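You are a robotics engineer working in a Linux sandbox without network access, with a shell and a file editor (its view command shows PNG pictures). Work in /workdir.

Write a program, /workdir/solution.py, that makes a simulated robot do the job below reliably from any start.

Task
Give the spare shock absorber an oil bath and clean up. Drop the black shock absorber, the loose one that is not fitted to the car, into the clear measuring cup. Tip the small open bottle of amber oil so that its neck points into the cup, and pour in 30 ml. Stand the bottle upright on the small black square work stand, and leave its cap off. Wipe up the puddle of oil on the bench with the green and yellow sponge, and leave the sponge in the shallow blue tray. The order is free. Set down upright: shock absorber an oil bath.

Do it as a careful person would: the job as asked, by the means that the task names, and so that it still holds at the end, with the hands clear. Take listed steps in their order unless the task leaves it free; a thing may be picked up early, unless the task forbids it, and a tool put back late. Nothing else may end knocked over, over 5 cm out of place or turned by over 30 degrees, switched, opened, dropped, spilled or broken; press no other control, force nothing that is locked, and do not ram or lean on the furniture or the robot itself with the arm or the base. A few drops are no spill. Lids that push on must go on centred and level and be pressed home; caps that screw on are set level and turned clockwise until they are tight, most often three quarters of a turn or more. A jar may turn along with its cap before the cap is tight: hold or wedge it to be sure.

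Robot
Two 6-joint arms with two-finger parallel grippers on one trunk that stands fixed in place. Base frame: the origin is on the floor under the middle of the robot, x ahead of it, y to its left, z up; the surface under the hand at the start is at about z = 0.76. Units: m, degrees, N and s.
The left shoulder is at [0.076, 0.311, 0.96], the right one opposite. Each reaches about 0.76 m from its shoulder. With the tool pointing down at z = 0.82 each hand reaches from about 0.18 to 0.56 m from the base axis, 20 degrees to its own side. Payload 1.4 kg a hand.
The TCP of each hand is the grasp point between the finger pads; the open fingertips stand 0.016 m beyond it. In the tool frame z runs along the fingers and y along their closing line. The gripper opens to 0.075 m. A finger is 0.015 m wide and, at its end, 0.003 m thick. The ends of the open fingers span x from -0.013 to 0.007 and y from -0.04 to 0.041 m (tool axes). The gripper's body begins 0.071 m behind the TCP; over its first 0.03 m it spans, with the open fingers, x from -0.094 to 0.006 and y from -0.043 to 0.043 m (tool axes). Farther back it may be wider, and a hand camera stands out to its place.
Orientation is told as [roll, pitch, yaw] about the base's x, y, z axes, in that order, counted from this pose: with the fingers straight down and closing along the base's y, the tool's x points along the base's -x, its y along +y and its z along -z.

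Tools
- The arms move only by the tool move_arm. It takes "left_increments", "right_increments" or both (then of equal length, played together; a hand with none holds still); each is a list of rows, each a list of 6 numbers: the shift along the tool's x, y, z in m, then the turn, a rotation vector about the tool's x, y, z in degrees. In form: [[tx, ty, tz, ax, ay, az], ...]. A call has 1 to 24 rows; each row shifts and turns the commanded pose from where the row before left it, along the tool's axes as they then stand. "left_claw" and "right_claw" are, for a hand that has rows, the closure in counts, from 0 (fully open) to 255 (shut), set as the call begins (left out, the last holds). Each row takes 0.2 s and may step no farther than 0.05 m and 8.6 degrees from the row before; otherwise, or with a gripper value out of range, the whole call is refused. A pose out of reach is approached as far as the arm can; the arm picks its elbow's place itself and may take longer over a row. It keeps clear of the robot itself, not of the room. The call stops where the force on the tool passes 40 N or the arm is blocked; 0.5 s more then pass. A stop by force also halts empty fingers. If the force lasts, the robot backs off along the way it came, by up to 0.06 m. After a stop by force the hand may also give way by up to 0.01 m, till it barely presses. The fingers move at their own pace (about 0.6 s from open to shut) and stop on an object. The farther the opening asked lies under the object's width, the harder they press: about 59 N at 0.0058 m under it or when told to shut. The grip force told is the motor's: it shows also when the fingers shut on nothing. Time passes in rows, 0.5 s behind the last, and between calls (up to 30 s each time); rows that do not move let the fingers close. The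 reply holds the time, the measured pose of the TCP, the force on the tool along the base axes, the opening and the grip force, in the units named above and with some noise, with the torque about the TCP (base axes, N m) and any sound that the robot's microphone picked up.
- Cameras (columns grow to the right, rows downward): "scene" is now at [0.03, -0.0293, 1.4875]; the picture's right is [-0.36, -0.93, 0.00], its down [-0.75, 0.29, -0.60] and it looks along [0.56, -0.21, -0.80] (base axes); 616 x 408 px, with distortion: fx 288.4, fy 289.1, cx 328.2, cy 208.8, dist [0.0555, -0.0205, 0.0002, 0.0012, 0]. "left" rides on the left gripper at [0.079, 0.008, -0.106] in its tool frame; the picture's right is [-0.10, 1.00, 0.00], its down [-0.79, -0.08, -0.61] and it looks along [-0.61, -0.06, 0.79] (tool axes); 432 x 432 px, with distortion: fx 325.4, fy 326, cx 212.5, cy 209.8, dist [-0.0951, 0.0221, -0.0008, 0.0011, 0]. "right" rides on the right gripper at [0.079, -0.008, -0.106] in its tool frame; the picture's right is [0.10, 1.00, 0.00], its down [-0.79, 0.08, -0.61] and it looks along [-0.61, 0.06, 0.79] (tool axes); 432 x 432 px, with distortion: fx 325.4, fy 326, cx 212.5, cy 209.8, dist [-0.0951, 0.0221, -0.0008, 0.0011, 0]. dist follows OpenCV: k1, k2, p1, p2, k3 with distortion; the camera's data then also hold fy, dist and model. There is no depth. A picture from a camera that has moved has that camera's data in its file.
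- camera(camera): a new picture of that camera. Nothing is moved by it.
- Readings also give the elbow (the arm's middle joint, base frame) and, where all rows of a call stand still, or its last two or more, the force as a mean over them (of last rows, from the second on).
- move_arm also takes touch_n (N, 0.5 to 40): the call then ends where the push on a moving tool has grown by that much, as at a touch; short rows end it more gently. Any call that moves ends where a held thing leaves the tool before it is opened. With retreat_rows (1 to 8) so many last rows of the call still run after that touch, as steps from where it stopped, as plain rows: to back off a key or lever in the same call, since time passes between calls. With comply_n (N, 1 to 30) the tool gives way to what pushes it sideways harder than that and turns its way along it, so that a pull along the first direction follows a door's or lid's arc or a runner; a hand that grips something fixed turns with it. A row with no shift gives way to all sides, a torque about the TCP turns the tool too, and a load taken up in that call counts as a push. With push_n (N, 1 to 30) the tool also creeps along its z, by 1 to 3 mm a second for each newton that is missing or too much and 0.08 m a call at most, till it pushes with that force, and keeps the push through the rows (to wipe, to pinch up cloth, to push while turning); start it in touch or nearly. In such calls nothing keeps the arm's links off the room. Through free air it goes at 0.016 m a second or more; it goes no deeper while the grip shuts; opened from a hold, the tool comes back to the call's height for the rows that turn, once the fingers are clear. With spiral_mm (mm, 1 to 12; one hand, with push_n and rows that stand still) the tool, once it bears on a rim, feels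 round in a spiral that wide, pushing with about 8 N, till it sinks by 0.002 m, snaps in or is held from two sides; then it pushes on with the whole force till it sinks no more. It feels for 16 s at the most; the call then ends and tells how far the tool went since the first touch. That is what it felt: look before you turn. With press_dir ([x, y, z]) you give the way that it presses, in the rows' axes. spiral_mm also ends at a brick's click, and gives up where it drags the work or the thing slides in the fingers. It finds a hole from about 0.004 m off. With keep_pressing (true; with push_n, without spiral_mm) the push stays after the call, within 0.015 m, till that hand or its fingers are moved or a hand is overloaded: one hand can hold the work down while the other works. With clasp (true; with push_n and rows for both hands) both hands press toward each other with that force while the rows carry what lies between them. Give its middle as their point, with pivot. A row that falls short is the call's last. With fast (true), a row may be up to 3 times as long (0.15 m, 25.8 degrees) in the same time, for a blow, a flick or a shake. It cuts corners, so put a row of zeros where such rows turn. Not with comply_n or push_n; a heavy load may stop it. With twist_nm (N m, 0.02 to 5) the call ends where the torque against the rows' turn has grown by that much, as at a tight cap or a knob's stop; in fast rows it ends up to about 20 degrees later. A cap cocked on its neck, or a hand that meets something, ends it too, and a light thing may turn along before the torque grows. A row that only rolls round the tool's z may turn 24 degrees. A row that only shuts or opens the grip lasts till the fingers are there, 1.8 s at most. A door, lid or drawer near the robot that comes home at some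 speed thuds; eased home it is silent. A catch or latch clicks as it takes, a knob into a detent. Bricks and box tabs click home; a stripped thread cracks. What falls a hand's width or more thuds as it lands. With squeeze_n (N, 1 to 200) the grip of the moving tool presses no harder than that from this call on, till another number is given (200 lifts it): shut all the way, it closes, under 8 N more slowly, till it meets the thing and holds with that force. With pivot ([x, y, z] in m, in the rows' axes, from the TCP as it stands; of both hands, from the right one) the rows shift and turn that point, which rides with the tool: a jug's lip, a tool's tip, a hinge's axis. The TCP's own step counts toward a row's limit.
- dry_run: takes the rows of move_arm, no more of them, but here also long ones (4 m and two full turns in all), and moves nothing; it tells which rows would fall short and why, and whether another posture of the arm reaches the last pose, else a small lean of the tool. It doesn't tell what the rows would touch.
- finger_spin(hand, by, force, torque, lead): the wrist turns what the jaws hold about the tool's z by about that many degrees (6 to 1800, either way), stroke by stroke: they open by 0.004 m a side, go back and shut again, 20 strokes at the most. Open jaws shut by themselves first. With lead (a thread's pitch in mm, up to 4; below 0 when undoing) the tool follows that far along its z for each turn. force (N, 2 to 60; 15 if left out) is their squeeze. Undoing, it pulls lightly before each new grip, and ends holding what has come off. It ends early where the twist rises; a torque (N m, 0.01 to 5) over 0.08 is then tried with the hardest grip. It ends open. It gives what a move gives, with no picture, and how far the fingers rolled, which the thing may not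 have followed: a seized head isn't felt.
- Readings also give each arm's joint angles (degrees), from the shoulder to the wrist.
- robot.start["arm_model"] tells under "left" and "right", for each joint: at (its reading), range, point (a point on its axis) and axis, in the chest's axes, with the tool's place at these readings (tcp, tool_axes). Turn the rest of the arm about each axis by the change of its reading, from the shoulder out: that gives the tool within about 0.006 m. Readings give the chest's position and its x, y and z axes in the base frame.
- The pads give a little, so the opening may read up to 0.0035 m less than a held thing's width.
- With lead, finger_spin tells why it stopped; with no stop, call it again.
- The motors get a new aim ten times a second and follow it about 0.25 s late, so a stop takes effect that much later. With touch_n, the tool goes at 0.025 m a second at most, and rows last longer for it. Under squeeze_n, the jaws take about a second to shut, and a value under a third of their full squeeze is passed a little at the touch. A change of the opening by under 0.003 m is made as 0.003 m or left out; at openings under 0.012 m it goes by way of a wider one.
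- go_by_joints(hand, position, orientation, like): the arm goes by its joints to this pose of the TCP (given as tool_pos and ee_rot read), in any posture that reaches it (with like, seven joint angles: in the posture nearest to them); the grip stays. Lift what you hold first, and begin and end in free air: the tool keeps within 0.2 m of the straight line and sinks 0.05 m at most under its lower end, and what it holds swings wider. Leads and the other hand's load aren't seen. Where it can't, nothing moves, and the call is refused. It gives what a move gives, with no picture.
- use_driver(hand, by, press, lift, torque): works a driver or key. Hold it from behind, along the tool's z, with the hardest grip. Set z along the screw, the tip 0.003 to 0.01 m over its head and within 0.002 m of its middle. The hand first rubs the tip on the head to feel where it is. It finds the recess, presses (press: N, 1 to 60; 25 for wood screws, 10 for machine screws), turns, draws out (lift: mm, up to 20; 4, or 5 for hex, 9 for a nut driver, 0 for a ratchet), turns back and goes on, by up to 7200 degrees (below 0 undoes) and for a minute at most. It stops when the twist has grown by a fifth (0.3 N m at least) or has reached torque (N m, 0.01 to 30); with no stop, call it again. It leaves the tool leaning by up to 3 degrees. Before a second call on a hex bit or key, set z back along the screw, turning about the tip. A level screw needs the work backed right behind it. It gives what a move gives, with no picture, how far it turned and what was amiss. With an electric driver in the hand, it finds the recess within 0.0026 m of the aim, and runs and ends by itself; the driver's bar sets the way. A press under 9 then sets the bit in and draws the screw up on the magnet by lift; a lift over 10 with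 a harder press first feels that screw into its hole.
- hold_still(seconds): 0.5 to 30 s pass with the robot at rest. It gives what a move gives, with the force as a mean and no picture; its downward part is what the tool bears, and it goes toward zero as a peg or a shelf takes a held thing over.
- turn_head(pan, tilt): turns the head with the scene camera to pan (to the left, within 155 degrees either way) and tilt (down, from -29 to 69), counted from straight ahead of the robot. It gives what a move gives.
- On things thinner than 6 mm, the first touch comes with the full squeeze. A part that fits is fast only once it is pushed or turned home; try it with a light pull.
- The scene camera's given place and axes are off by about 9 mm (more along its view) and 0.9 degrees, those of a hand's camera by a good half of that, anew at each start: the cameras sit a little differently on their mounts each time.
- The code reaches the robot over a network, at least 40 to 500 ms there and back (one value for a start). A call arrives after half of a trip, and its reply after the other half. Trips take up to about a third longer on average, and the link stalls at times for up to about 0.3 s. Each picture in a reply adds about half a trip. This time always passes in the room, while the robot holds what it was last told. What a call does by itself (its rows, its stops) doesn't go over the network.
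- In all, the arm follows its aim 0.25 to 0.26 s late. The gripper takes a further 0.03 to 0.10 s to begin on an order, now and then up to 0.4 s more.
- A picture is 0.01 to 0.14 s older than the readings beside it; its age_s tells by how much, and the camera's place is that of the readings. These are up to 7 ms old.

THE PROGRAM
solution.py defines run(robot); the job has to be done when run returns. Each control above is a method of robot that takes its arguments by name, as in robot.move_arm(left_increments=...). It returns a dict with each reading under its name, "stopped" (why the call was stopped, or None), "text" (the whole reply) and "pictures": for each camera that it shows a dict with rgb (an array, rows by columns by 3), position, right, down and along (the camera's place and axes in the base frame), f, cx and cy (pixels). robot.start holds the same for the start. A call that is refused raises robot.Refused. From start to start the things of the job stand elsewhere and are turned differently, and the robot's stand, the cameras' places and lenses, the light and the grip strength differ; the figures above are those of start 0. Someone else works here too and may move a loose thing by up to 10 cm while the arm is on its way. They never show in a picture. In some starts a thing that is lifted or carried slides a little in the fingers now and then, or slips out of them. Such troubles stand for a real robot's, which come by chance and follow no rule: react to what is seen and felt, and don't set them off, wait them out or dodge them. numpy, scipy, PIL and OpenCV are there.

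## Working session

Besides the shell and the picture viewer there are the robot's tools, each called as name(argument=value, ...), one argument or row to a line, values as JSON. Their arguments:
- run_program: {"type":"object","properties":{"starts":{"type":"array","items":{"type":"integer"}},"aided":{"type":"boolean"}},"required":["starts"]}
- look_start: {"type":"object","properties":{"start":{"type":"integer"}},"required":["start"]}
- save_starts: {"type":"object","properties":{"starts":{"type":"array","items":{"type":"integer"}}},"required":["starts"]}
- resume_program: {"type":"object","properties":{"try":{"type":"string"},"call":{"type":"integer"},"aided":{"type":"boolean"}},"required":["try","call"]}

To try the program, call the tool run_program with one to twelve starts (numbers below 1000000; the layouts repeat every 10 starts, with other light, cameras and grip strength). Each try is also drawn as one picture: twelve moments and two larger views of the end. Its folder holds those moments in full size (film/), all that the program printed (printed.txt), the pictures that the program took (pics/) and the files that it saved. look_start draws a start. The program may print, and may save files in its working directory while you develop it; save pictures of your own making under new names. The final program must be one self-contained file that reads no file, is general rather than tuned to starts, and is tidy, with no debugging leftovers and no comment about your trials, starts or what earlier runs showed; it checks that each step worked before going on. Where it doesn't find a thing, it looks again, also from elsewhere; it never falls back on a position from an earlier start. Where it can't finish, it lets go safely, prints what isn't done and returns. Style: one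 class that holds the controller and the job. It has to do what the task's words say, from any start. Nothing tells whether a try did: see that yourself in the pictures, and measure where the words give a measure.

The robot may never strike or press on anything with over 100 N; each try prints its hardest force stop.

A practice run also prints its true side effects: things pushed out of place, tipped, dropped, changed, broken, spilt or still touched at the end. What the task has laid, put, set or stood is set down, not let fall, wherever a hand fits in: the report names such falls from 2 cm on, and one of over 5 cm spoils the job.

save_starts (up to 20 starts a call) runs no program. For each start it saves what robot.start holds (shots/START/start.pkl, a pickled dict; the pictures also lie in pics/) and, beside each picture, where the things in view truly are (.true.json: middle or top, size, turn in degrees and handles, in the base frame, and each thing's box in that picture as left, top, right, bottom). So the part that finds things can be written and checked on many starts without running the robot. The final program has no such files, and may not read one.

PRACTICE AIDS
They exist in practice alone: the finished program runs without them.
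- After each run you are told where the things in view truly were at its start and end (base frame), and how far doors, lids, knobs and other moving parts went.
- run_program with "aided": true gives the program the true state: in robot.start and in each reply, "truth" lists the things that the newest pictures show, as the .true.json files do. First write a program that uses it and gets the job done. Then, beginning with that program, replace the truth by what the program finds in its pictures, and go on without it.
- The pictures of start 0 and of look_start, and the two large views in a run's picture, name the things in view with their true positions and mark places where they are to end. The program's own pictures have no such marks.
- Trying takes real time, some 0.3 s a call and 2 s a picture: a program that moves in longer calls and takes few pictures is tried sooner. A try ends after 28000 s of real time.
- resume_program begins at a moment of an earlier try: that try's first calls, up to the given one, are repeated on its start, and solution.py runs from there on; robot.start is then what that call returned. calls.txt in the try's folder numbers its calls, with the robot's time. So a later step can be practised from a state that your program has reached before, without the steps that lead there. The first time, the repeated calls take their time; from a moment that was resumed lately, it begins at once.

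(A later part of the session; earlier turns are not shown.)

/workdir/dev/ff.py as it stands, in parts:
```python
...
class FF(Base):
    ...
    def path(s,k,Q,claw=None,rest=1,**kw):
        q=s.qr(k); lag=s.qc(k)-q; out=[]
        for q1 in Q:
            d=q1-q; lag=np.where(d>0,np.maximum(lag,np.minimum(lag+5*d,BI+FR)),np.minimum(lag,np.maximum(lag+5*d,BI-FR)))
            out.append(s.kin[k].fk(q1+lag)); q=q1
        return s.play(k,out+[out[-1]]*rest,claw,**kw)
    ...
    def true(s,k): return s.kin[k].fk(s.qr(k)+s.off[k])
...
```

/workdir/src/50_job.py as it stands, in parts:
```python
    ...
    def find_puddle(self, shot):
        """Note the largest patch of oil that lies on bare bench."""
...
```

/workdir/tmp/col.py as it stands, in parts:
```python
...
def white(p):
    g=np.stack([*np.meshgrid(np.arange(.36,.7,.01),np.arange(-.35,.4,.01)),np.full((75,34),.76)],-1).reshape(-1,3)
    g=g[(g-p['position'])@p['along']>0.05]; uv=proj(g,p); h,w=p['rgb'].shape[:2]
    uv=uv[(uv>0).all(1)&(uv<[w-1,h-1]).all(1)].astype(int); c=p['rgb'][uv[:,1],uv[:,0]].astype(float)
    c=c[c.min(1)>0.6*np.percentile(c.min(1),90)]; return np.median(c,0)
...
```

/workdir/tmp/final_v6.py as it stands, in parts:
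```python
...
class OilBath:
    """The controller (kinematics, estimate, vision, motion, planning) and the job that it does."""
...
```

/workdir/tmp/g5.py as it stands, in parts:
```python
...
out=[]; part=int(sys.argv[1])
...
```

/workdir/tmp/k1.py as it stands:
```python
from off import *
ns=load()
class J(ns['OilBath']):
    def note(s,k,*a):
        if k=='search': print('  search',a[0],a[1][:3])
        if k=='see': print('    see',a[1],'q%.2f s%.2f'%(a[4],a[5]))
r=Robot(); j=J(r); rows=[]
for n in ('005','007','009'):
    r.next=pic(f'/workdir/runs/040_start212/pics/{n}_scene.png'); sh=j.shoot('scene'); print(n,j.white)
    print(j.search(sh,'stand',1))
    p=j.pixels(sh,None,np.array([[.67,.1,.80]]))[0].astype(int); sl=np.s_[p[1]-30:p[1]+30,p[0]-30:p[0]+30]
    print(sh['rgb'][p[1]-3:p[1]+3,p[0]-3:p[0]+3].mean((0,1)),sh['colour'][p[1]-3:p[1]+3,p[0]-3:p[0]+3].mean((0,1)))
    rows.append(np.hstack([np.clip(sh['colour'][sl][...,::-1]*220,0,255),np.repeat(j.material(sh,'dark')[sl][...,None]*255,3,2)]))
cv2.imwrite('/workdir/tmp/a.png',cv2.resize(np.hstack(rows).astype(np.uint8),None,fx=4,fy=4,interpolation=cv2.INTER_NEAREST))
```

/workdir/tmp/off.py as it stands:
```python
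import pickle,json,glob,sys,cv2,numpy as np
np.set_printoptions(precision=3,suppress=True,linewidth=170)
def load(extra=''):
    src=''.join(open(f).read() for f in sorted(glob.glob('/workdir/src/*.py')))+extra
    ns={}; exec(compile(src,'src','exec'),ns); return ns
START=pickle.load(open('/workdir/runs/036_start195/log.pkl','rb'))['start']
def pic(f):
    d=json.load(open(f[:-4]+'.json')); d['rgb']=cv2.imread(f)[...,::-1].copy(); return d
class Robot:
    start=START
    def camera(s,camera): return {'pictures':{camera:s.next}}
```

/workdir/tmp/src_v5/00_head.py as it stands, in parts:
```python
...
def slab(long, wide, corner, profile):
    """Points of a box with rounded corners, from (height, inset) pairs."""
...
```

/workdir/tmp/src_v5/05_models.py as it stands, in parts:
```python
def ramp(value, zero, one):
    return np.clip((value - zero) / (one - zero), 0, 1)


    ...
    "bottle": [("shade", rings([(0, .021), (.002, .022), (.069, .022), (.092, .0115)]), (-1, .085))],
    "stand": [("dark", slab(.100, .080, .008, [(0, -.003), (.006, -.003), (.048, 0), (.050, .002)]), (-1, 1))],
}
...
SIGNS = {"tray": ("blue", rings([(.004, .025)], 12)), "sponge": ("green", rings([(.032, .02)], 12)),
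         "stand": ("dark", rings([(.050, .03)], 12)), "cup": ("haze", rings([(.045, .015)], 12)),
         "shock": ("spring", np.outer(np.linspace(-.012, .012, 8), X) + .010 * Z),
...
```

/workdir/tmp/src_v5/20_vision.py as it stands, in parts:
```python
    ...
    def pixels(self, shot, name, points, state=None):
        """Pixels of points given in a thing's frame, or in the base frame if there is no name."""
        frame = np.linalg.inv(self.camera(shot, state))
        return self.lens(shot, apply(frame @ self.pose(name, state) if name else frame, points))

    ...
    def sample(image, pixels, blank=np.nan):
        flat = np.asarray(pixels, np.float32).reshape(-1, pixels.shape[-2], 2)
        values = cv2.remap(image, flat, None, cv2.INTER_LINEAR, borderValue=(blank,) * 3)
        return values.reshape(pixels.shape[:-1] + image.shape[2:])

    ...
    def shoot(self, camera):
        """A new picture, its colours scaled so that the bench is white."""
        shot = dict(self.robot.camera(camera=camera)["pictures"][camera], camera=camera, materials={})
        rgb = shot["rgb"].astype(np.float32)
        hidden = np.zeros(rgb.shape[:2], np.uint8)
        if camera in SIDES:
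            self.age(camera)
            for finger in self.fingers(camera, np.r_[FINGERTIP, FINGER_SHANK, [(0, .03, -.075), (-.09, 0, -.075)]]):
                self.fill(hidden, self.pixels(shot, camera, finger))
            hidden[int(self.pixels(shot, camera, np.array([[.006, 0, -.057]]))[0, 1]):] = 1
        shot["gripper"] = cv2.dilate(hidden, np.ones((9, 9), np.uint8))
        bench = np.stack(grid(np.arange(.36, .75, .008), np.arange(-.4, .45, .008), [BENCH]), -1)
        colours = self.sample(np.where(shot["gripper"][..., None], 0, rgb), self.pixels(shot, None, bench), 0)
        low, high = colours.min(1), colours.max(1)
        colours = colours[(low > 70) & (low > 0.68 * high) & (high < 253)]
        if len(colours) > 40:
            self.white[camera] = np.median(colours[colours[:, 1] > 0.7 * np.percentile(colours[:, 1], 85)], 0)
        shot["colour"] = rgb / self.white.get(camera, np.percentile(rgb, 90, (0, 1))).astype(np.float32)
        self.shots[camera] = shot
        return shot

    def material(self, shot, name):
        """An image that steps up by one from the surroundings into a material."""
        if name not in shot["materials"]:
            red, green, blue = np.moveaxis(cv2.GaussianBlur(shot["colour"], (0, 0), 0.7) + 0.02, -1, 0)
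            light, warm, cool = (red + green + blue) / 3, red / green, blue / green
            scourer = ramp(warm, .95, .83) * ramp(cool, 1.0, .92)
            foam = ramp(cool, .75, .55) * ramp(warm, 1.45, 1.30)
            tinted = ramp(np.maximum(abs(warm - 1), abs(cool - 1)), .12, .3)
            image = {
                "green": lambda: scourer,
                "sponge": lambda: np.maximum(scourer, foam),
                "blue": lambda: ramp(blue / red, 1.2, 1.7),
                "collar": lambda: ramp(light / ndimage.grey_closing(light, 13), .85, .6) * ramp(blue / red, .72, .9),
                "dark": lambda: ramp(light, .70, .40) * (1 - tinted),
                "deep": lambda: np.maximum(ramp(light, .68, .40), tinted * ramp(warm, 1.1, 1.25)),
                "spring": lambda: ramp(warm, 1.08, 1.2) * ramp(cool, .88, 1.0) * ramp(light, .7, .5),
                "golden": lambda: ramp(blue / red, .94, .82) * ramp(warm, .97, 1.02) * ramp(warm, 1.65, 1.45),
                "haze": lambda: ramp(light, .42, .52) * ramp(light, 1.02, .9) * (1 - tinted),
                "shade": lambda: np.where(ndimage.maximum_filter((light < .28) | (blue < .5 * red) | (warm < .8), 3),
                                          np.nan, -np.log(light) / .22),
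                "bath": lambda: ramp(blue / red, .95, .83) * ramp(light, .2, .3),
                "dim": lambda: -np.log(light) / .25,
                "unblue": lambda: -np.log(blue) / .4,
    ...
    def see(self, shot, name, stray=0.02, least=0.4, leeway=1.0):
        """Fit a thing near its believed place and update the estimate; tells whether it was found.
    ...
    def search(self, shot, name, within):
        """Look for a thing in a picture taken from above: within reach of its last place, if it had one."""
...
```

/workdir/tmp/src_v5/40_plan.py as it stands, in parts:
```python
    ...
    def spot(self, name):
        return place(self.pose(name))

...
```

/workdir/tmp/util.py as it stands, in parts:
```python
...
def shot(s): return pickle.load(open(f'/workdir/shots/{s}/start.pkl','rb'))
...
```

save_starts(
  starts=[520,521,522,523,524,525,526,527,528,529,530,531,532,533,534,535,536,537,538,539],
)

```text
shots/520: start.pkl, pics/000_scene.true.json, pics/000_right.true.json, pics/000_left.true.json
shots/521: start.pkl, pics/000_scene.true.json, pics/000_right.true.json, pics/000_left.true.json
shots/522: start.pkl, pics/000_scene.true.json, pics/000_right.true.json, pics/000_left.true.json
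shots/523: start.pkl, pics/000_scene.true.json, pics/000_right.true.json, pics/000_left.true.json
shots/524: start.pkl, pics/000_scene.true.json, pics/000_right.true.json, pics/000_left.true.json
shots/525: start.pkl, pics/000_scene.true.json, pics/000_right.true.json, pics/000_left.true.json
shots/526: start.pkl, pics/000_scene.true.json, pics/000_right.true.json, pics/000_left.true.json
shots/527: start.pkl, pics/000_scene.true.json, pics/000_right.true.json, pics/000_left.true.json
shots/528: start.pkl, pics/000_scene.true.json, pics/000_right.true.json, pics/000_left.true.json
shots/529: start.pkl, pics/000_scene.true.json, pics/000_right.true.json, pics/000_left.true.json
shots/530: start.pkl, pics/000_scene.true.json, pics/000_right.true.json, pics/000_left.true.json
shots/531: start.pkl, pics/000_scene.true.json, pics/000_right.true.json, pics/000_left.true.json
shots/532: start.pkl, pics/000_scene.true.json, pics/000_right.true.json, pics/000_left.true.json
shots/533: start.pkl, pics/000_scene.true.json, pics/000_right.true.json, pics/000_left.true.json
shots/534: start.pkl, pics/000_scene.true.json, pics/000_right.true.json, pics/000_left.true.json
shots/535: start.pkl, pics/000_scene.true.json, pics/000_right.true.json, pics/000_left.true.json
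shots/536: start.pkl, pics/000_scene.true.json, pics/000_right.true.json, pics/000_left.true.json
shots/537: start.pkl, pics/000_scene.true.json, pics/000_right.true.json, pics/000_left.true.json
shots/538: start.pkl, pics/000_scene.true.json, pics/000_right.true.json, pics/000_left.true.json
shots/539: start.pkl, pics/000_scene.true.json, pics/000_right.true.json, pics/000_left.true.json
```

save_starts(
  starts=[540,541,542,543,544,545,546,547,548,549,550,551,552,553,554,555,556,557,558,559],
)

```text
shots/540: start.pkl, pics/000_scene.true.json, pics/000_right.true.json, pics/000_left.true.json
shots/541: start.pkl, pics/000_scene.true.json, pics/000_right.true.json, pics/000_left.true.json
shots/542: start.pkl, pics/000_scene.true.json, pics/000_right.true.json, pics/000_left.true.json
shots/543: start.pkl, pics/000_scene.true.json, pics/000_right.true.json, pics/000_left.true.json
shots/544: start.pkl, pics/000_scene.true.json, pics/000_right.true.json, pics/000_left.true.json
shots/545: start.pkl, pics/000_scene.true.json, pics/000_right.true.json, pics/000_left.true.json
shots/546: start.pkl, pics/000_scene.true.json, pics/000_right.true.json, pics/000_left.true.json
shots/547: start.pkl, pics/000_scene.true.json, pics/000_right.true.json, pics/000_left.true.json
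shots/548: start.pkl, pics/000_scene.true.json, pics/000_right.true.json, pics/000_left.true.json
shots/549: start.pkl, pics/000_scene.true.json, pics/000_right.true.json, pics/000_left.true.json
shots/550: start.pkl, pics/000_scene.true.json, pics/000_right.true.json, pics/000_left.true.json
shots/551: start.pkl, pics/000_scene.true.json, pics/000_right.true.json, pics/000_left.true.json
shots/552: start.pkl, pics/000_scene.true.json, pics/000_right.true.json, pics/000_left.true.json
shots/553: start.pkl, pics/000_scene.true.json, pics/000_right.true.json, pics/000_left.true.json
shots/554: start.pkl, pics/000_scene.true.json, pics/000_right.true.json, pics/000_left.true.json
shots/555: start.pkl, pics/000_scene.true.json, pics/000_right.true.json, pics/000_left.true.json
shots/556: start.pkl, pics/000_scene.true.json, pics/000_right.true.json, pics/000_left.true.json
shots/557: start.pkl, pics/000_scene.true.json, pics/000_right.true.json, pics/000_left.true.json
shots/558: start.pkl, pics/000_scene.true.json, pics/000_right.true.json, pics/000_left.true.json
shots/559: start.pkl, pics/000_scene.true.json, pics/000_right.true.json, pics/000_left.true.json
```

save_starts(
  starts=[560,561,562,563,564,565,566,567,568,569,570,571,572,573,574,575,576,577,578,579],
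)

```text
shots/560: start.pkl, pics/000_scene.true.json, pics/000_right.true.json, pics/000_left.true.json
shots/561: start.pkl, pics/000_scene.true.json, pics/000_right.true.json, pics/000_left.true.json
shots/562: start.pkl, pics/000_scene.true.json, pics/000_right.true.json, pics/000_left.true.json
shots/563: start.pkl, pics/000_scene.true.json, pics/000_right.true.json, pics/000_left.true.json
shots/564: start.pkl, pics/000_scene.true.json, pics/000_right.true.json, pics/000_left.true.json
shots/565: start.pkl, pics/000_scene.true.json, pics/000_right.true.json, pics/000_left.true.json
shots/566: start.pkl, pics/000_scene.true.json, pics/000_right.true.json, pics/000_left.true.json
shots/567: start.pkl, pics/000_scene.true.json, pics/000_right.true.json, pics/000_left.true.json
shots/568: start.pkl, pics/000_scene.true.json, pics/000_right.true.json, pics/000_left.true.json
shots/569: start.pkl, pics/000_scene.true.json, pics/000_right.true.json, pics/000_left.true.json
shots/570: start.pkl, pics/000_scene.true.json, pics/000_right.true.json, pics/000_left.true.json
shots/571: start.pkl, pics/000_scene.true.json, pics/000_right.true.json, pics/000_left.true.json
shots/572: start.pkl, pics/000_scene.true.json, pics/000_right.true.json, pics/000_left.true.json
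shots/573: start.pkl, pics/000_scene.true.json, pics/000_right.true.json, pics/000_left.true.json
shots/574: start.pkl, pics/000_scene.true.json, pics/000_right.true.json, pics/000_left.true.json
shots/575: start.pkl, pics/000_scene.true.json, pics/000_right.true.json, pics/000_left.true.json
shots/576: start.pkl, pics/000_scene.true.json, pics/000_right.true.json, pics/000_left.true.json
shots/577: start.pkl, pics/000_scene.true.json, pics/000_right.true.json, pics/000_left.true.json
shots/578: start.pkl, pics/000_scene.true.json, pics/000_right.true.json, pics/000_left.true.json
shots/579: start.pkl, pics/000_scene.true.json, pics/000_right.true.json, pics/000_left.true.json
```

save_starts(
  starts=[580,581,582,583,584,585,586,587,588,589,590,591,592,593,594,595,596,597,598,599],
)

```text
shots/580: start.pkl, pics/000_scene.true.json, pics/000_right.true.json, pics/000_left.true.json
shots/581: start.pkl, pics/000_scene.true.json, pics/000_right.true.json, pics/000_left.true.json
shots/582: start.pkl, pics/000_scene.true.json, pics/000_right.true.json, pics/000_left.true.json
shots/583: start.pkl, pics/000_scene.true.json, pics/000_right.true.json, pics/000_left.true.json
shots/584: start.pkl, pics/000_scene.true.json, pics/000_right.true.json, pics/000_left.true.json
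shots/585: start.pkl, pics/000_scene.true.json, pics/000_right.true.json, pics/000_left.true.json
shots/586: start.pkl, pics/000_scene.true.json, pics/000_right.true.json, pics/000_left.true.json
shots/587: start.pkl, pics/000_scene.true.json, pics/000_right.true.json, pics/000_left.true.json
shots/588: start.pkl, pics/000_scene.true.json, pics/000_right.true.json, pics/000_left.true.json
shots/589: start.pkl, pics/000_scene.true.json, pics/000_right.true.json, pics/000_left.true.json
shots/590: start.pkl, pics/000_scene.true.json, pics/000_right.true.json, pics/000_left.true.json
shots/591: start.pkl, pics/000_scene.true.json, pics/000_right.true.json, pics/000_left.true.json
shots/592: start.pkl, pics/000_scene.true.json, pics/000_right.true.json, pics/000_left.true.json
shots/593: start.pkl, pics/000_scene.true.json, pics/000_right.true.json, pics/000_left.true.json
shots/594: start.pkl, pics/000_scene.true.json, pics/000_right.true.json, pics/000_left.true.json
shots/595: start.pkl, pics/000_scene.true.json, pics/000_right.true.json, pics/000_left.true.json
shots/596: start.pkl, pics/000_scene.true.json, pics/000_right.true.json, pics/000_left.true.json
shots/597: start.pkl, pics/000_scene.true.json, pics/000_right.true.json, pics/000_left.true.json
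shots/598: start.pkl, pics/000_scene.true.json, pics/000_right.true.json, pics/000_left.true.json
shots/599: start.pkl, pics/000_scene.true.json, pics/000_right.true.json, pics/000_left.true.json
```

```bash
cd /workdir/tmp && cat > k2.py <<'EOF'
"""k2.py TAG [names]: first search on every known head picture -> k2_TAG.pkl"""
from off import *
import multiprocessing as mp,os
cv2.setNumThreads(1)
ns=load()
NAMES={'shock':'shock absorber','cup':'measuring cup','bottle':'shock oil bottle','stand':'car work stand','sponge':'sponge','tray':'parts tray'}
TRUE={}
for f in glob.glob('/workdir/shots/*/pics/000_scene.true.json'):
    d=json.load(open(f)); d=d['things'] if isinstance(d,dict) and 'things' in d else d
    for t in d: TRUE[int(f.split('/')[3])%10,t['name']]=np.array((t.get('centre') or t['top'])[:2])
class J(ns['OilBath']):
    def note(s,k,*a):
        if k=='search': s.g=a[1]
        if k=='see': s.q=a[4]
jobs={}
for d in sorted(glob.glob('/workdir/runs/*_start*')):
    if int(d.split('/')[-1][:3])<15 or not os.path.exists(d+'/pics/000_scene.png'): continue
    fs=sorted(glob.glob(d+'/pics/*_scene.png'))
    if len(fs)>1 and int(fs[1].split('/')[-1][:3])<8 and len(open(d+'/calls.txt').readlines())>60: jobs['run',int(d.split('start')[1])]=fs[1]
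for d in glob.glob('/workdir/shots/*'): jobs['shot',int(d.split('/')[-1])]=d+'/pics/000_scene.png'
def work(key):
    r=Robot(); j=J(r); r.next=pic(jobs[key]); sh=j.shoot('scene'); out={}
    for name in ns['SHAPES']:
        if len(sys.argv)>2 and name not in sys.argv[2:]: continue
        j.g=[]; j.q=0; ok=j.search(sh,name,1); t=TRUE[key[1]%10,NAMES[name]]
        right=max([g[0] for g in j.g if np.linalg.norm(g[1]-t)<.045],default=0); wrong=max([g[0] for g in j.g if np.linalg.norm(g[1]-t)>=.045],default=0)
        out[name]=(ok,right,wrong,j.q,np.linalg.norm(j.spot(name)[:2]-t) if ok else np.nan)
    return key,out,j.white.get('scene')
if __name__=='__main__':
    with mp.Pool(2) as p: R=p.map(work,sorted(jobs),4)
    pickle.dump((R,jobs),open(f'k2_{sys.argv[1]}.pkl','wb'))
    for kind in('run','shot'):
        print(kind,sum(r[0][0]==kind for r in R))
        for name in R[0][1]:
            v=[(r[1][name],r[0][1]) for r in R if r[0][0]==kind]
            a=np.array([x[0] for x in v],float)
            print(' ',name,'right',np.percentile(a[:,1],[0,2,10,50]).round(2),'wrong',np.percentile(a[:,2],[50,98,100]).round(2),'miss',[(s,x[1],x[2],round(float(x[3]),2)) for x,s in v if not x[0]][:8],sum(not x[0] for x,s in v),'false',[(s,x[1],x[2]) for x,s in v if x[0] and x[4]>.045][:6])
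EOF
time OMP_NUM_THREADS=1 OPENBLAS_NUM_THREADS=1 python k2.py old
```

```text
run 150
  tray right [0.86 0.88 0.93 0.98] wrong [0.16 0.33 0.49] miss [] 0 false []
  sponge right [0.87 0.88 0.9  0.94] wrong [0.35 0.43 0.43] miss [] 0 false []
  stand right [0.31 0.7  0.75 0.81] wrong [0.33 0.38 0.4 ] miss [(212, 0.31, 0.21, 0.0)] 1 false []
  shock right [0.71 0.73 0.77 0.82] wrong [0.34 0.43 0.52] miss [] 0 false []
  bottle right [0.65 0.68 0.69 0.95] wrong [0.47 0.57 0.78] miss [] 0 false []
  cup right [0.8  0.81 0.89 0.99] wrong [0.43 0.52 0.54] miss [] 0 false []
shot 160
  tray right [0.   0.   0.   0.94] wrong [0.11 0.31 0.99] miss [(3, 0, 0.08, 0.0), (4, 0.06, 0, 0.0), (9, 0.09, 0, 0.0), (16, 0.0, 0, 0.0), (19, 0.46, 0, 0.0), (20, 0, 0.0, 0.0), (26, 0.29, 0, 0.0), (27, 0.32, 0.39, 0.0)] 60 false []
  sponge right [0.   0.   0.2  0.91] wrong [0.33 0.43 0.48] miss [(3, 0.37, 0.2, 0.0), (4, 0.2, 0.03, 0.0), (9, 0.24, 0, 0.0), (16, 0, 0, 0.0), (20, 0.48, 0.3, 0.0), (26, 0, 0.03, 0.0), (29, 0.2, 0.11, 0.0), (30, 0.46, 0.24, 0.0)] 37 false []
  stand right [0.   0.36 0.58 0.78] wrong [0.46 0.58 0.59] miss [(20, 0, 0.41, 0.0), (23, 0.33, 0.46, 0.0), (30, 0.49, 0.43, 0.0), (38, 0.52, 0.43, 0.0), (43, 0.44, 0.41, 0.0), (503, 0.53, 0.46, 0.0), (510, 0.38, 0.44, 0.0), (530, 0.53, 0.49, 0.0)] 12 false [(40, 0.56, 0.5), (572, 0.46, 0.58)]
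  shock right [0.   0.02 0.62 0.79] wrong [0.26 0.42 0.45] miss [(6, 0, 0.09, 0.0), (10, 0.01, 0.35, 0.0), (13, 0.07, 0.36, 0.0), (21, 0, 0.36, 0.0), (23, 0.48, 0.38, 0.0), (43, 0.48, 0.06, 0.0), (44, 0.41, 0.09, 0.0), (524, 0.51, 0.03, 0.0)] 12 false [(591, 0.86, 0.41)]
  bottle right [0.   0.   0.31 0.92] wrong [0.45 0.58 0.64] miss [(3, 0.54, 0.4, 0.0), (13, 0.15, 0.47, 0.0), (20, 0.55, 0.33, 0.0), (23, 0.0, 0.49, 0.0), (27, 0.1, 0.4, 0.0), (43, 0.0, 0.44, 0.0), (46, 0.54, 0.39, 0.0), (50, 0.31, 0.47, 0.0)] 29 false []
  cup right [0.   0.   0.   0.75] wrong [0.44 0.52 0.55] miss [(3, 0, 0.55, 0.0), (6, 0.14, 0.41, 0.0), (8, 0.15, 0.45, 0.0), (9, 0.21, 0.48, 0.0), (10, 0, 0.49, 0.0), (13, 0, 0.51, 0.0), (16, 0.32, 0.47, 0.0), (17, 0.35, 0.47, 0.0)] 76 false []
real	4m50.886s
user	9m21.549s
sys	0m3.112s
```

```bash
cd /workdir/tmp && cat > k3.py <<'EOF'
"""replay logged hand-camera fits of fingers and stand for several tint floors"""
from off import *
import multiprocessing as mp
cv2.setNumThreads(1)
src=''.join(open(f).read() for f in sorted(glob.glob('/workdir/src/*.py')))
old='ramp(np.maximum(abs(warm - 1), abs(cool - 1)), .12, .3)'
assert old in src
NS={}
for fl in(0,.5):
    ns={}; exec(src.replace(old,f'ramp(np.maximum(abs(red-green), abs(blue-green))/np.maximum(green,{fl}), .12, .3)'),ns); NS[fl]=ns
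def work(f):
    L=pickle.load(open(f,'rb')); out=[]
    snaps={e[1]:e[2] for e in L['log'] if e[0]=='shoot'}
    for e in L['log']:
        if e[0]=='see' and e[2] in('left','right','stand') and L['pics'][e[1]]['camera']!='scene':
            row=[]
            for fl,ns in NS.items():
                class J(ns['OilBath']):
                    def note(s,k,*a):
                        if k=='see': s.q=a[4]; s.s=a[5]
                r=Robot(); r.start=L['start']; j=J(r); sn=pickle.loads(pickle.dumps(snaps[e[1]]))
                for k in('state','cov','anchor','holder','reading','posture','white','support','misses'): setattr(j,k,sn[k])
                r.next=L['pics'][e[1]]; sh=j.shoot(r.next['camera']); j.q=j.s=np.nan
                ok=j.see(sh,e[2],e[3],e[4]); row+=[ok,j.q,j.s,*j.spot(e[2])]
            out.append((e[2]!='stand',*row))
    return out
if __name__=='__main__':
    fs=[f for f in sorted(glob.glob('/workdir/runs/0[23]*/log.pkl')) if f.split('/')[3][:3] in('026','029','030','032','034','036')]
    with mp.Pool(2) as p: A=np.array(sum(p.map(work,fs),[]),float)
    for kind in(1,0):
        a=A[(A[:,0]==kind)&np.isfinite(A[:,2])]; print('fingers' if kind else 'stand',len(a),len(fs))
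        for o in(1,7): print('  ok',a[:,o].mean().round(3),'q',np.nanpercentile(a[:,o+1],[2,10,50]),'s',np.nanpercentile(a[:,o+2],[50,90,98]))
        print('  moved mm',1000*np.percentile(np.linalg.norm(a[:,4:7]-a[:,10:13],axis=1),[50,90,98,100]))
EOF
time OMP_NUM_THREADS=1 OPENBLAS_NUM_THREADS=1 python k3.py
```

```text
fingers 450 28
  ok 0.996 q [0.6   0.661 0.799] s [0.116 2.36  6.972]
  ok 0.996 q [0.461 0.602 0.795] s [0.115 2.387 6.779]
  moved mm [0.009 0.042 0.083 0.237]
stand 325 28
  ok 0.658 q [0.473 0.541 0.699] s [0.407 2.277 4.295]
  ok 0.618 q [0.45  0.531 0.68 ] s [0.433 2.476 4.408]
  moved mm [ 0.011  0.226  3.678 12.957]
real	1m9.418s
user	1m57.278s
sys	0m3.966s
```

```bash
cd /workdir && python - <<'EOF'
p='src/20_vision.py'; s=open(p).read()
old='''                "deep": lambda:'''
new='''                "matt": lambda: ramp(light, .70, .40) * ramp(np.maximum(abs(red - green), abs(blue - green)), .16, .08),
                "deep": lambda:'''
assert s.count(old)==1; open(p,'w').write(s.replace(old,new))
p='src/05_models.py'; s=open(p).read()
s=s.replace('''    "stand": [("dark", slab(.100, .080, .008, [(0, -.003)''','''    "stand": [("matt", slab(.100, .080, .008, [(0, -.003)''').replace('"stand": ("dark", rings','"stand": ("matt", rings')
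open(p,'w').write(s)
EOF
grep -n '"matt"' src/*.py | cut -c1-60; cd tmp; python k1.py; time OMP_NUM_THREADS=1 OPENBLAS_NUM_THREADS=1 python k2.py matt stand
```

```text
src/05_models.py:36:    "stand": [("matt", slab(.100, .080, 
src/05_models.py:41:         "stand": ("matt", rings([(.050,
src/20_vision.py:79:                "matt": lambda: ramp(lig
005 {'scene': array([122.483, 159.756, 165.475], dtype=float32)}
  search stand [(0.65, array([0.674, 0.076])), (0.51, array([0.674, 0.081])), (0.48, array([0.674, 0.076]))]
    see stand q0.80 s0.12
True
[43.083 61.833 75.   ] [0.352 0.387 0.453]
007 {'scene': array([121.992, 157.504, 167.375], dtype=float32)}
  search stand [(0.76, array([0.675, 0.079])), (0.53, array([0.677, 0.074])), (0.51, array([0.675, 0.079]))]
    see stand q0.81 s0.09
True
[43.417 62.222 75.917] [0.356 0.395 0.454]
009 {'scene': array([125.817, 160.584, 159.84 ], dtype=float32)}
  search stand [(0.51, array([0.663, 0.082])), (0.42, array([0.659, 0.067])), (0.42, array([0.66 , 0.068]))]
False
[43.806 62.806 76.028] [0.348 0.391 0.476]
run 150
  stand right [0.59 0.71 0.76 0.82] wrong [0.32 0.43 0.71] miss [] 0 false []
shot 160
  stand right [0.   0.34 0.61 0.8 ] wrong [0.46 0.56 0.65] miss [(20, 0, 0.4, 0.0), (23, 0.34, 0.45, 0.0), (38, 0.54, 0.42, 0.0), (43, 0.33, 0.42, 0.0), (503, 0.52, 0.46, 0.0), (510, 0.33, 0.43, 0.0), (530, 0.54, 0.5, 0.0), (537, 0.46, 0.44, 0.0)] 13 false [(591, 0.82, 0.65)]
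real	1m8.988s
user	2m12.474s
sys	0m2.307s
```

```bash
cd /workdir/tmp && cat > k4.py <<'EOF'
from off import *
ns=load()
R,jobs=pickle.load(open('k2_matt.pkl','rb')); O={r[0]:r[1]['stand'] for r in pickle.load(open('k2_old.pkl','rb'))[0]}
runs=[r for r in R if r[0][0]=='run']
print('low',[(r[0][1],r[1]['stand'][1],O[r[0]][1]) for r in sorted(runs,key=lambda r:r[1]['stand'][1])[:5]])
print('wrong',[(r[0][1],r[1]['stand'][1:3],O[r[0]][2]) for r in sorted(runs,key=lambda r:-r[1]['stand'][2])[:5]])
class J(ns['OilBath']):
    def note(s,k,*a):
        if k=='search': print('  search',a[0],[g for g in a[1] if np.linalg.norm(g[1]-a[1][0][1])>.03][:1],a[1][0])
rows=[]
for key in [('run',212),max(runs,key=lambda r:r[1]['stand'][2])[0],('shot',591)]:
    r=Robot(); j=J(r); r.next=pic(jobs[key]); sh=j.shoot('scene'); j.search(sh,'stand',1)
    im=np.hstack([np.clip(sh['colour'][...,::-1]*220,0,255)[90:270,150:450],np.repeat(j.material(sh,'matt')[90:270,150:450,None]*255,3,2)]); rows.append(im)
    if key[1]==212: print(sh['colour'][160:192:3,306])
cv2.imwrite('a.png',cv2.resize(np.vstack(rows).astype(np.uint8),None,fx=1.8,fy=1.8,interpolation=cv2.INTER_NEAREST))
for s in(591,581): print([(t['name'],t.get('centre') or t['top']) for t in json.load(open(f'/workdir/shots/{s}/pics/000_scene.true.json'))][:4])
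EOF
python k4.py
```

```text
low [(93, 0.59, 0.7), (212, 0.65, 0.31), (193, 0.68, 0.69), (203, 0.71, 0.72), (43, 0.73, 0.73)]
wrong [(93, (0.59, 0.71), 0.39), (58, (0.83, 0.5), 0.3), (188, (0.87, 0.48), 0.35), (143, (0.74, 0.43), 0.38), (145, (0.79, 0.38), 0.34)]
  search stand [(0.23, array([0.843, 0.203]))] (0.65, array([0.674, 0.076]))
[[0.384 0.419 0.49 ]
 [0.408 0.438 0.52 ]
 [0.367 0.419 0.49 ]
 [0.384 0.407 0.49 ]
 [0.359 0.401 0.471]
 [0.359 0.388 0.459]
 [0.343 0.382 0.447]
 [0.033 0.069 0.097]
 [0.024 0.038 0.054]
 [0.024 0.05  0.085]
 [0.865 0.833 0.925]]
  search stand [(0.37, array([ 0.85 , -0.494]))] (0.71, array([0.576, 0.089]))
  search stand [(0.48, array([ 0.616, -0.34 ]))] (0.82, array([0.7  , 0.182]))Traceback (most recent call last):
  File "/workdir/tmp/k4.py", line 16, in <module>
    for s in(591,581): print([(t['name'],t.get('centre') or t['top']) for t in json.load(open(f'/workdir/shots/{s}/pics/000_scene.true.json'))][:4])
                               ~^^^^^^^^
TypeError: string indices must be integers, not 'str'
```

View /workdir/tmp/a.png

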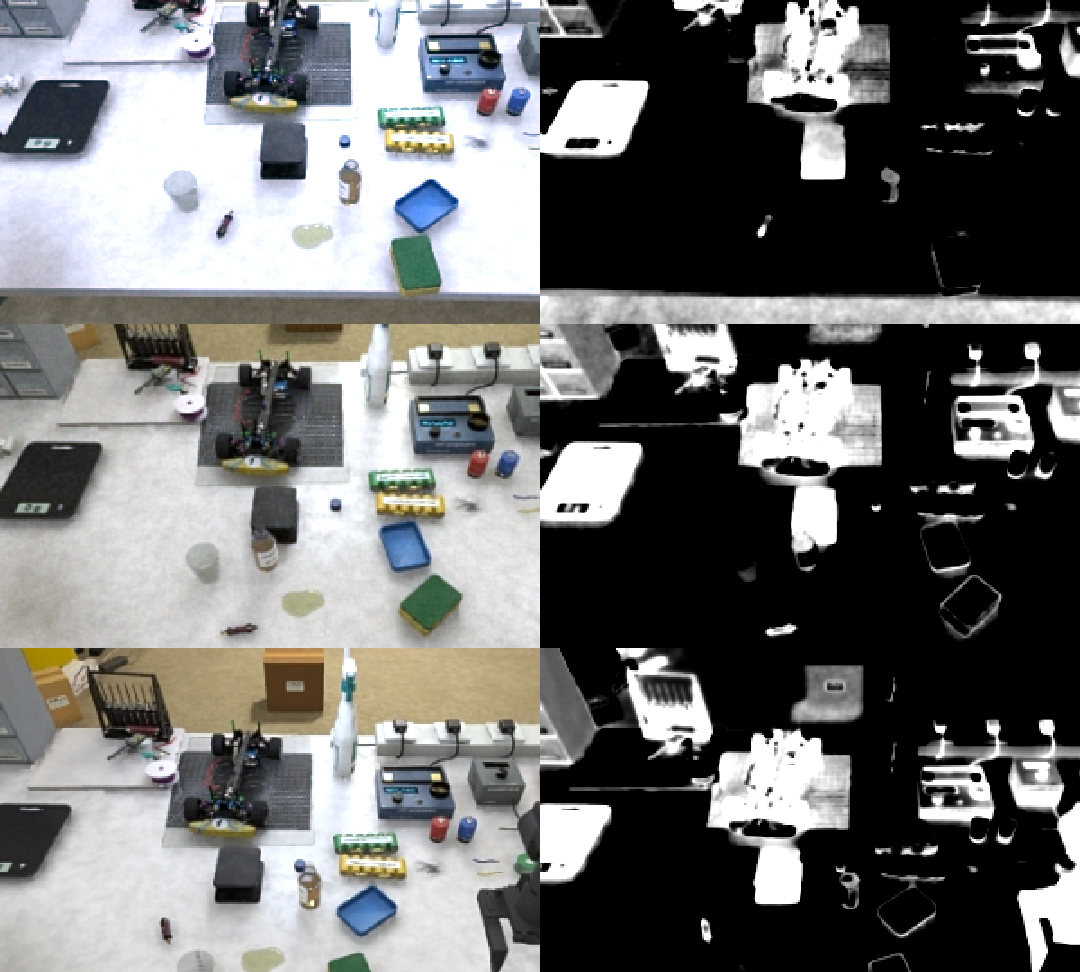

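```bash
cd /workdir; cd tmp && cat > k5.py <<'EOF'
from off import *
ns=load(); g=ns['grid']
R,jobs=pickle.load(open('k2_matt.pkl','rb'))
bench=np.stack(g(np.arange(.40,.60,.008),np.arange(-.3,.35,.008),[.76]),-1)
out=[]
for key,f in jobs.items():
    r=Robot(); j=ns['OilBath'](r); r.next=pic(f); sh=j.shoot('scene')
    c=j.sample(sh['rgb'].astype(np.float32),j.pixels(sh,None,bench),0); c=c[c[:,1]>.7*np.percentile(c[:,1],85)]; w=np.median(c,0)
    out.append((w.min()/w.max(),w.max(),w.min(),key,w,j.white.get('scene',0*w)/w))
out.sort(key=lambda o:o[0])
for o in out[:7]: print(round(o[0],2),*o[3:])
print(np.percentile([o[0] for o in out],[1,5,25,50]))
for o in sorted(out,key=lambda o:-o[1])[:4]+sorted(out,key=lambda o:o[2])[:3]: print(*o[3:])
# hand cameras: bench colour in the first calibration views
H=[]
for d in sorted(glob.glob('/workdir/runs/0[234]*_start*')):
    for cam in('left','right'):
        fs=sorted(glob.glob(d+f'/pics/*_{cam}.png'))
        if len(fs)<8: continue
        im=cv2.imread(fs[1])[:180,:,::-1].reshape(-1,3).astype(float); c=im[im[:,1]>.7*np.percentile(im[:,1],85)]; w=np.median(c,0)
        H.append((round(w.min()/w.max(),2),d.split('/')[-1],cam,w))
H.sort(key=lambda h:h[0]); print(len(H)); [print(*h) for h in H[:6]]; print(max(H,key=lambda h:h[3].max()),min(H,key=lambda h:h[3].min()))
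EOF
python k5.py
```

```text
0.65 ('run', 212) [139.405 185.712 216.045] [0.879 0.86  0.766]
0.67 ('run', 207) [236.844 192.801 158.797] [0.981 1.002 1.019]
0.7 ('run', 106) [226.75  181.502 157.645] [1.012 1.013 1.013]
0.7 ('shot', 572) [188.113 155.781 132.094] [1.049 1.05  1.052]
0.72 ('run', 33) [228.717 189.703 164.   ] [1.006 1.006 1.007]
0.72 ('shot', 33) [224.882 186.665 161.549] [1.    1.001 1.003]
0.72 ('shot', 40) [193.562 163.25  139.615] [1.007 1.009 1.01 ]
[0.704 0.796 0.848 0.879]
('shot', 584) [254.312 250.241 242.438] [0.942 0.911 0.912]
('run', 155) [248.398 222.526 192.98 ] [0.993 0.992 0.994]
('shot', 15) [246.674 222.376 203.933] [0.992 0.992 0.991]
('run', 187) [244.893 217.273 193.973] [0.983 0.983 0.981]
('shot', 506) [132.521 131.752 122.48 ] [1.061 1.061 1.068]
('shot', 572) [188.113 155.781 132.094] [1.049 1.05  1.052]
('shot', 535) [168.572 151.311 137.334] [1.003 1.003 1.005]
268
0.74 020_start72 left [176. 149. 130.]
0.74 033_start198 left [188. 159. 140.]
0.75 033_start195 right [192. 166. 144.]
0.75 035_start195 right [192. 165. 144.]
0.75 036_start195 right [192. 166. 144.]
0.78 020_start78 right [178. 158. 138.]
(np.float64(1.0), '021_start89', 'left', array([255., 255., 254.])) (np.float64(0.81), '028_start150', 'left', array([135., 122., 109.]))
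```

```bash
cd /workdir && python - <<'EOF'
p='src/20_vision.py'; s=open(p).read()
old=s[s.index("        low, high = colours.min(1), colours.max(1)\n"):s.index("        self.shots[camera] = shot\n")]
new='''        white = self.white.get(camera, np.percentile(rgb, 90, (0, 1)))
        neutral = (colours / white).min(1) > 0.76 * (colours / white).max(1)
        colours = colours[neutral & (colours.min(1) > 70) & (colours.max(1) < 253)]
        if len(colours) > 40:
            bright = colours[:, 1] > 0.7 * np.percentile(colours[:, 1], 85)
            white = self.white[camera] = np.median(colours[bright], 0)
        shot["colour"] = rgb / white.astype(np.float32)
'''
open(p,'w').write(s.replace(old,new))
EOF
cd tmp; python k1.py | grep -v "^\["; cat > k6.py <<'EOF'
from off import *
import final_v6
ns=load(); D=[]
for f in sorted(glob.glob('/workdir/runs/0[23]*/log.pkl')):
    if f.split('/')[3][:3] not in('026','029','030','032','034','036'): continue
    L=pickle.load(open(f,'rb')); r=Robot(); r.start=L['start']; a,b=final_v6.OilBath(r),ns['OilBath'](r)
    for e in L['log']:
        if e[0]=='shoot':
            r.next=L['pics'][e[1]]; cam=r.next['camera']
            for j in(a,b):
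                for k in('state','cov','posture'): setattr(j,k,e[2][k].copy())
                j.reading=e[2]['reading']; j.shoot(cam)
            if cam not in b.white: print('no white',f,e[1],cam in a.white); continue
            q=b.white[cam]/a.white[cam]; D.append((abs(q.mean()-1),np.ptp(q),f.split('/')[3],e[1],cam,a.white[cam],b.white[cam]))
print(len(D),np.percentile([d[:2] for d in D],[50,90,99,100],axis=0).T)
for d in sorted(D,key=lambda d:-d[0]-2*d[1])[:5]: print(*d[2:])
EOF
python k6.py
```

```text
005 {'scene': array([142.07 , 189.119, 219.956], dtype=float32)}
  search stand [(0.82, array([0.682, 0.077])), (0.66, array([0.682, 0.077])), (0.65, array([0.682, 0.077]))]
    see stand q0.84 s0.08
True
007 {'scene': array([141.551, 188.497, 219.159], dtype=float32)}
  search stand [(0.83, array([0.676, 0.078])), (0.68, array([0.682, 0.079])), (0.67, array([0.682, 0.079]))]
    see stand q0.84 s0.10
True
009 {'scene': array([142.955, 190.143, 221.164], dtype=float32)}
  search stand [(0.83, array([0.668, 0.078])), (0.62, array([0.67 , 0.078])), (0.58, array([0.676, 0.082]))]
    see stand q0.82 s0.07
True
1452 [[0.    0.    0.002 0.008]
 [0.    0.    0.004 0.015]]
034_start193 8 right [229.275 214.625 201.057] [230.684 216.456 199.719]
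029_start163 8 right [188.979 174.812 161.535] [190.234 175.914 160.609]
026_start143 8 right [198.575 183.415 168.044] [199.812 184.475 167.441]
036_start191 19 left [171.194 170.792 164.746] [171.969 171.907 166.405]
032_start183 8 right [194.867 185.851 169.288] [195.832 186.714 168.797]
```

```bash
cd /workdir && cp -r src tmp/src_matt && python - <<'EOF'
import re
p='src/20_vision.py'; s=open(p).read(); s=re.sub(r' +"matt": lambda.*\n','',s); open(p,'w').write(s)
p='src/05_models.py'; s=open(p).read(); open(p,'w').write(s.replace('"matt"','"dark"'))
EOF
cd tmp; python k1.py | grep -v "^\["; cat > k7.py <<'EOF'
"""synthetic stronger casts on the most cast survey pictures: all things + puddle"""
from off import *
import k2, multiprocessing as mp
def work(a):
    key,gain=a; r=Robot(); j=k2.J(r); p=pic(k2.jobs['run',key]); p['rgb']=np.clip(p['rgb']*np.array(gain),0,255).astype(np.uint8); r.next=p; sh=j.shoot('scene'); o=[]
    for name in k2.ns['SHAPES']:
        j.g=[]; ok=j.search(sh,name,1); good=ok and np.linalg.norm(j.spot(name)[:2]-k2.TRUE[key%10,k2.NAMES[name]])<.05
        o.append(f"{name} {j.g[0][0]}{'' if good else ' NO'}")
    j.find_puddle(sh); return key,gain,j.white['scene'].round(),', '.join(o),None if j.puddle is None else len(j.puddle)
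if __name__=='__main__':
    with mp.Pool(2) as p:
        for o in p.map(work,[(212,(1,1,1)),(212,(.88,1,1.08)),(207,(1,1,1)),(207,(1.06,1,.88)),(106,(1,1,1)),(106,(1.08,1,.86)),(202,(.75,1,.8)),(202,(1,.75,1))]): print(*o)
EOF
OMP_NUM_THREADS=1 python k7.py
```

```text
005 {'scene': array([142.07 , 189.119, 219.956], dtype=float32)}
  search stand [(0.6, array([0.719, 0.081])), (0.59, array([0.719, 0.081])), (0.48, array([0.719, 0.086]))]
    see stand q0.73 s0.40
True
007 {'scene': array([141.554, 188.352, 219.039], dtype=float32)}
  search stand [(0.7, array([0.727, 0.079])), (0.61, array([0.727, 0.079])), (0.53, array([0.728, 0.075]))]
    see stand q0.71 s0.23
True
009 {'scene': array([142.805, 189.98 , 220.927], dtype=float32)}
  search stand [(0.6, array([0.723, 0.078])), (0.57, array([0.723, 0.078])), (0.54, array([0.725, 0.087]))]
    see stand q0.64 s0.35
True
212 (1, 1, 1) [142. 189. 220.] tray 0.99, sponge 0.9, stand 0.63 NO, shock 0.85, bottle 1.0, cup 1.0 273
212 (0.88, 1, 1.08) [124. 188. 236.] tray 0.99, sponge 0.9, stand 0.65 NO, shock 0.85, bottle 1.0, cup 1.0 273
207 (1, 1, 1) [235. 192. 158.] tray 0.95, sponge 0.96, stand 0.8, shock 0.77, bottle 0.97, cup 0.94 285
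207 (1.06, 1, 0.88) [242. 187. 134.] tray 0.95, sponge 0.96, stand 0.8, shock 0.77, bottle 0.97, cup 0.94 283
106 (1, 1, 1) [229. 184. 160.] tray 0.99, sponge 0.94, stand 0.64, shock 0.85, bottle 1.0, cup 0.99 274
106 (1.08, 1, 0.86) [245. 182. 135.] tray 0.99, sponge 0.94, stand 0.65, shock 0.86, bottle 1.0, cup 0.99 274
202 (0.75, 1, 0.8) [164. 213. 163.] tray 0.96, sponge 0.95, stand 0.83, shock 0.8, bottle 1.0, cup 0.99 260
202 (1, 0.75, 1) [219. 160. 204.] tray 0.96, sponge 0.95, stand 0.84, shock 0.8, bottle 1.0, cup 0.99 257
```

```bash
cd /workdir && cp tmp/src_matt/* src/ && sed -i 's/abs(blue - green)), .16, .08),/abs(blue - green)), .10, .05),/' src/20_vision.py && cd tmp && export OMP_NUM_THREADS=1 OPENBLAS_NUM_THREADS=1 && python k7.py && sed -i "s/^for d in glob.glob('\/workdir\/shots\/\*'): jobs/for d in []: jobs/; s/for kind in('run','shot'):/for kind in('run',):/" k2.py && python k2.py new && python - <<'EOF'
import pickle,numpy as np
for t in('old','new'):
    R=[r for r in pickle.load(open(f'k2_{t}.pkl','rb'))[0] if r[0][0]=='run']
    print(t,{n:np.nanpercentile([r[1][n][4] for r in R],[50,95,100]).round(3).tolist() for n in('stand','cup')})
EOF
sed -e "s/^old=.*//; s/^assert old.*//; s/for fl in(0,.5):/for fl in(0,1):/; s/ns={}; exec(src.replace.*/ns={}; exec(src if fl else src.replace('[(\"matt\"','[(\"dark\"'),ns); NS[fl]=ns/; s/e\[2\] in('left','right','stand')/e[2]=='stand'/; s/for kind in(1,0)/for kind in(0,)/" k3.py > k3b.py && python k3b.py
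```

```text
212 (1, 1, 1) [142. 189. 220.] tray 0.99, sponge 0.9, stand 0.8, shock 0.82, bottle 1.0, cup 0.99 267
212 (0.88, 1, 1.08) [124. 188. 236.] tray 0.99, sponge 0.9, stand 0.8, shock 0.82, bottle 1.0, cup 0.99 268
207 (1, 1, 1) [235. 192. 158.] tray 0.95, sponge 0.96, stand 0.89, shock 0.78, bottle 0.96, cup 0.93 283
207 (1.06, 1, 0.88) [242. 187. 134.] tray 0.95, sponge 0.96, stand 0.89, shock 0.79, bottle 0.96, cup 0.93 281
106 (1, 1, 1) [229. 184. 160.] tray 0.99, sponge 0.94, stand 0.82, shock 0.84, bottle 1.0, cup 1.0 279
106 (1.08, 1, 0.86) [245. 182. 135.] tray 0.99, sponge 0.94, stand 0.83, shock 0.84, bottle 1.0, cup 1.0 280
202 (0.75, 1, 0.8) [164. 213. 163.] tray 0.96, sponge 0.95, stand 0.82, shock 0.8, bottle 1.0, cup 0.99 262
202 (1, 0.75, 1) [219. 160. 204.] tray 0.96, sponge 0.95, stand 0.82, shock 0.8, bottle 1.0, cup 0.99 264
run 150
  tray right [0.86 0.88 0.93 0.98] wrong [0.16 0.33 0.49] miss [] 0 false []
  sponge right [0.87 0.88 0.9  0.94] wrong [0.35 0.43 0.43] miss [] 0 false []
  stand right [0.68 0.73 0.77 0.83] wrong [0.34 0.39 0.4 ] miss [] 0 false []
  shock right [0.71 0.73 0.77 0.82] wrong [0.34 0.43 0.49] miss [] 0 false []
  bottle right [0.65 0.67 0.69 0.95] wrong [0.47 0.58 0.77] miss [] 0 false []
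  cup right [0.8  0.81 0.89 0.99] wrong [0.42 0.51 0.55] miss [] 0 false []
old {'stand': [0.012, 0.025, 0.036], 'cup': [0.012, 0.025, 0.031]}
new {'stand': [0.013, 0.025, 0.035], 'cup': [0.012, 0.024, 0.031]}
stand 325 28
  ok 0.658 q [0.473 0.54  0.698] s [0.407 2.277 4.294]
  ok 0.658 q [0.471 0.534 0.697] s [0.388 2.323 4.175]
  moved mm [ 0.     0.029  1.046 11.195]
```

```bash
cd /workdir; python - <<'EOF'
import glob,cv2,numpy as np
rows=[]
for s,n in((214,5),(210,10),(216,5)):
    fs=sorted(glob.glob(f'runs/040_start{s}/pics/*_left.png'))[-n:]; ims=[]
    for f in fs:
        im=cv2.resize(cv2.imread(f)[:300,66:366],(280,280)); cv2.putText(im,f'{s} '+f.split('/')[-1][:3],(4,270),0,.55,(0,0,255),2); ims.append(im)
    rows+=[np.hstack(ims[i:i+5]) for i in range(0,n,5)]
cv2.imwrite('tmp/a.png',np.vstack(rows))
EOF
```

```text
(no output)
```

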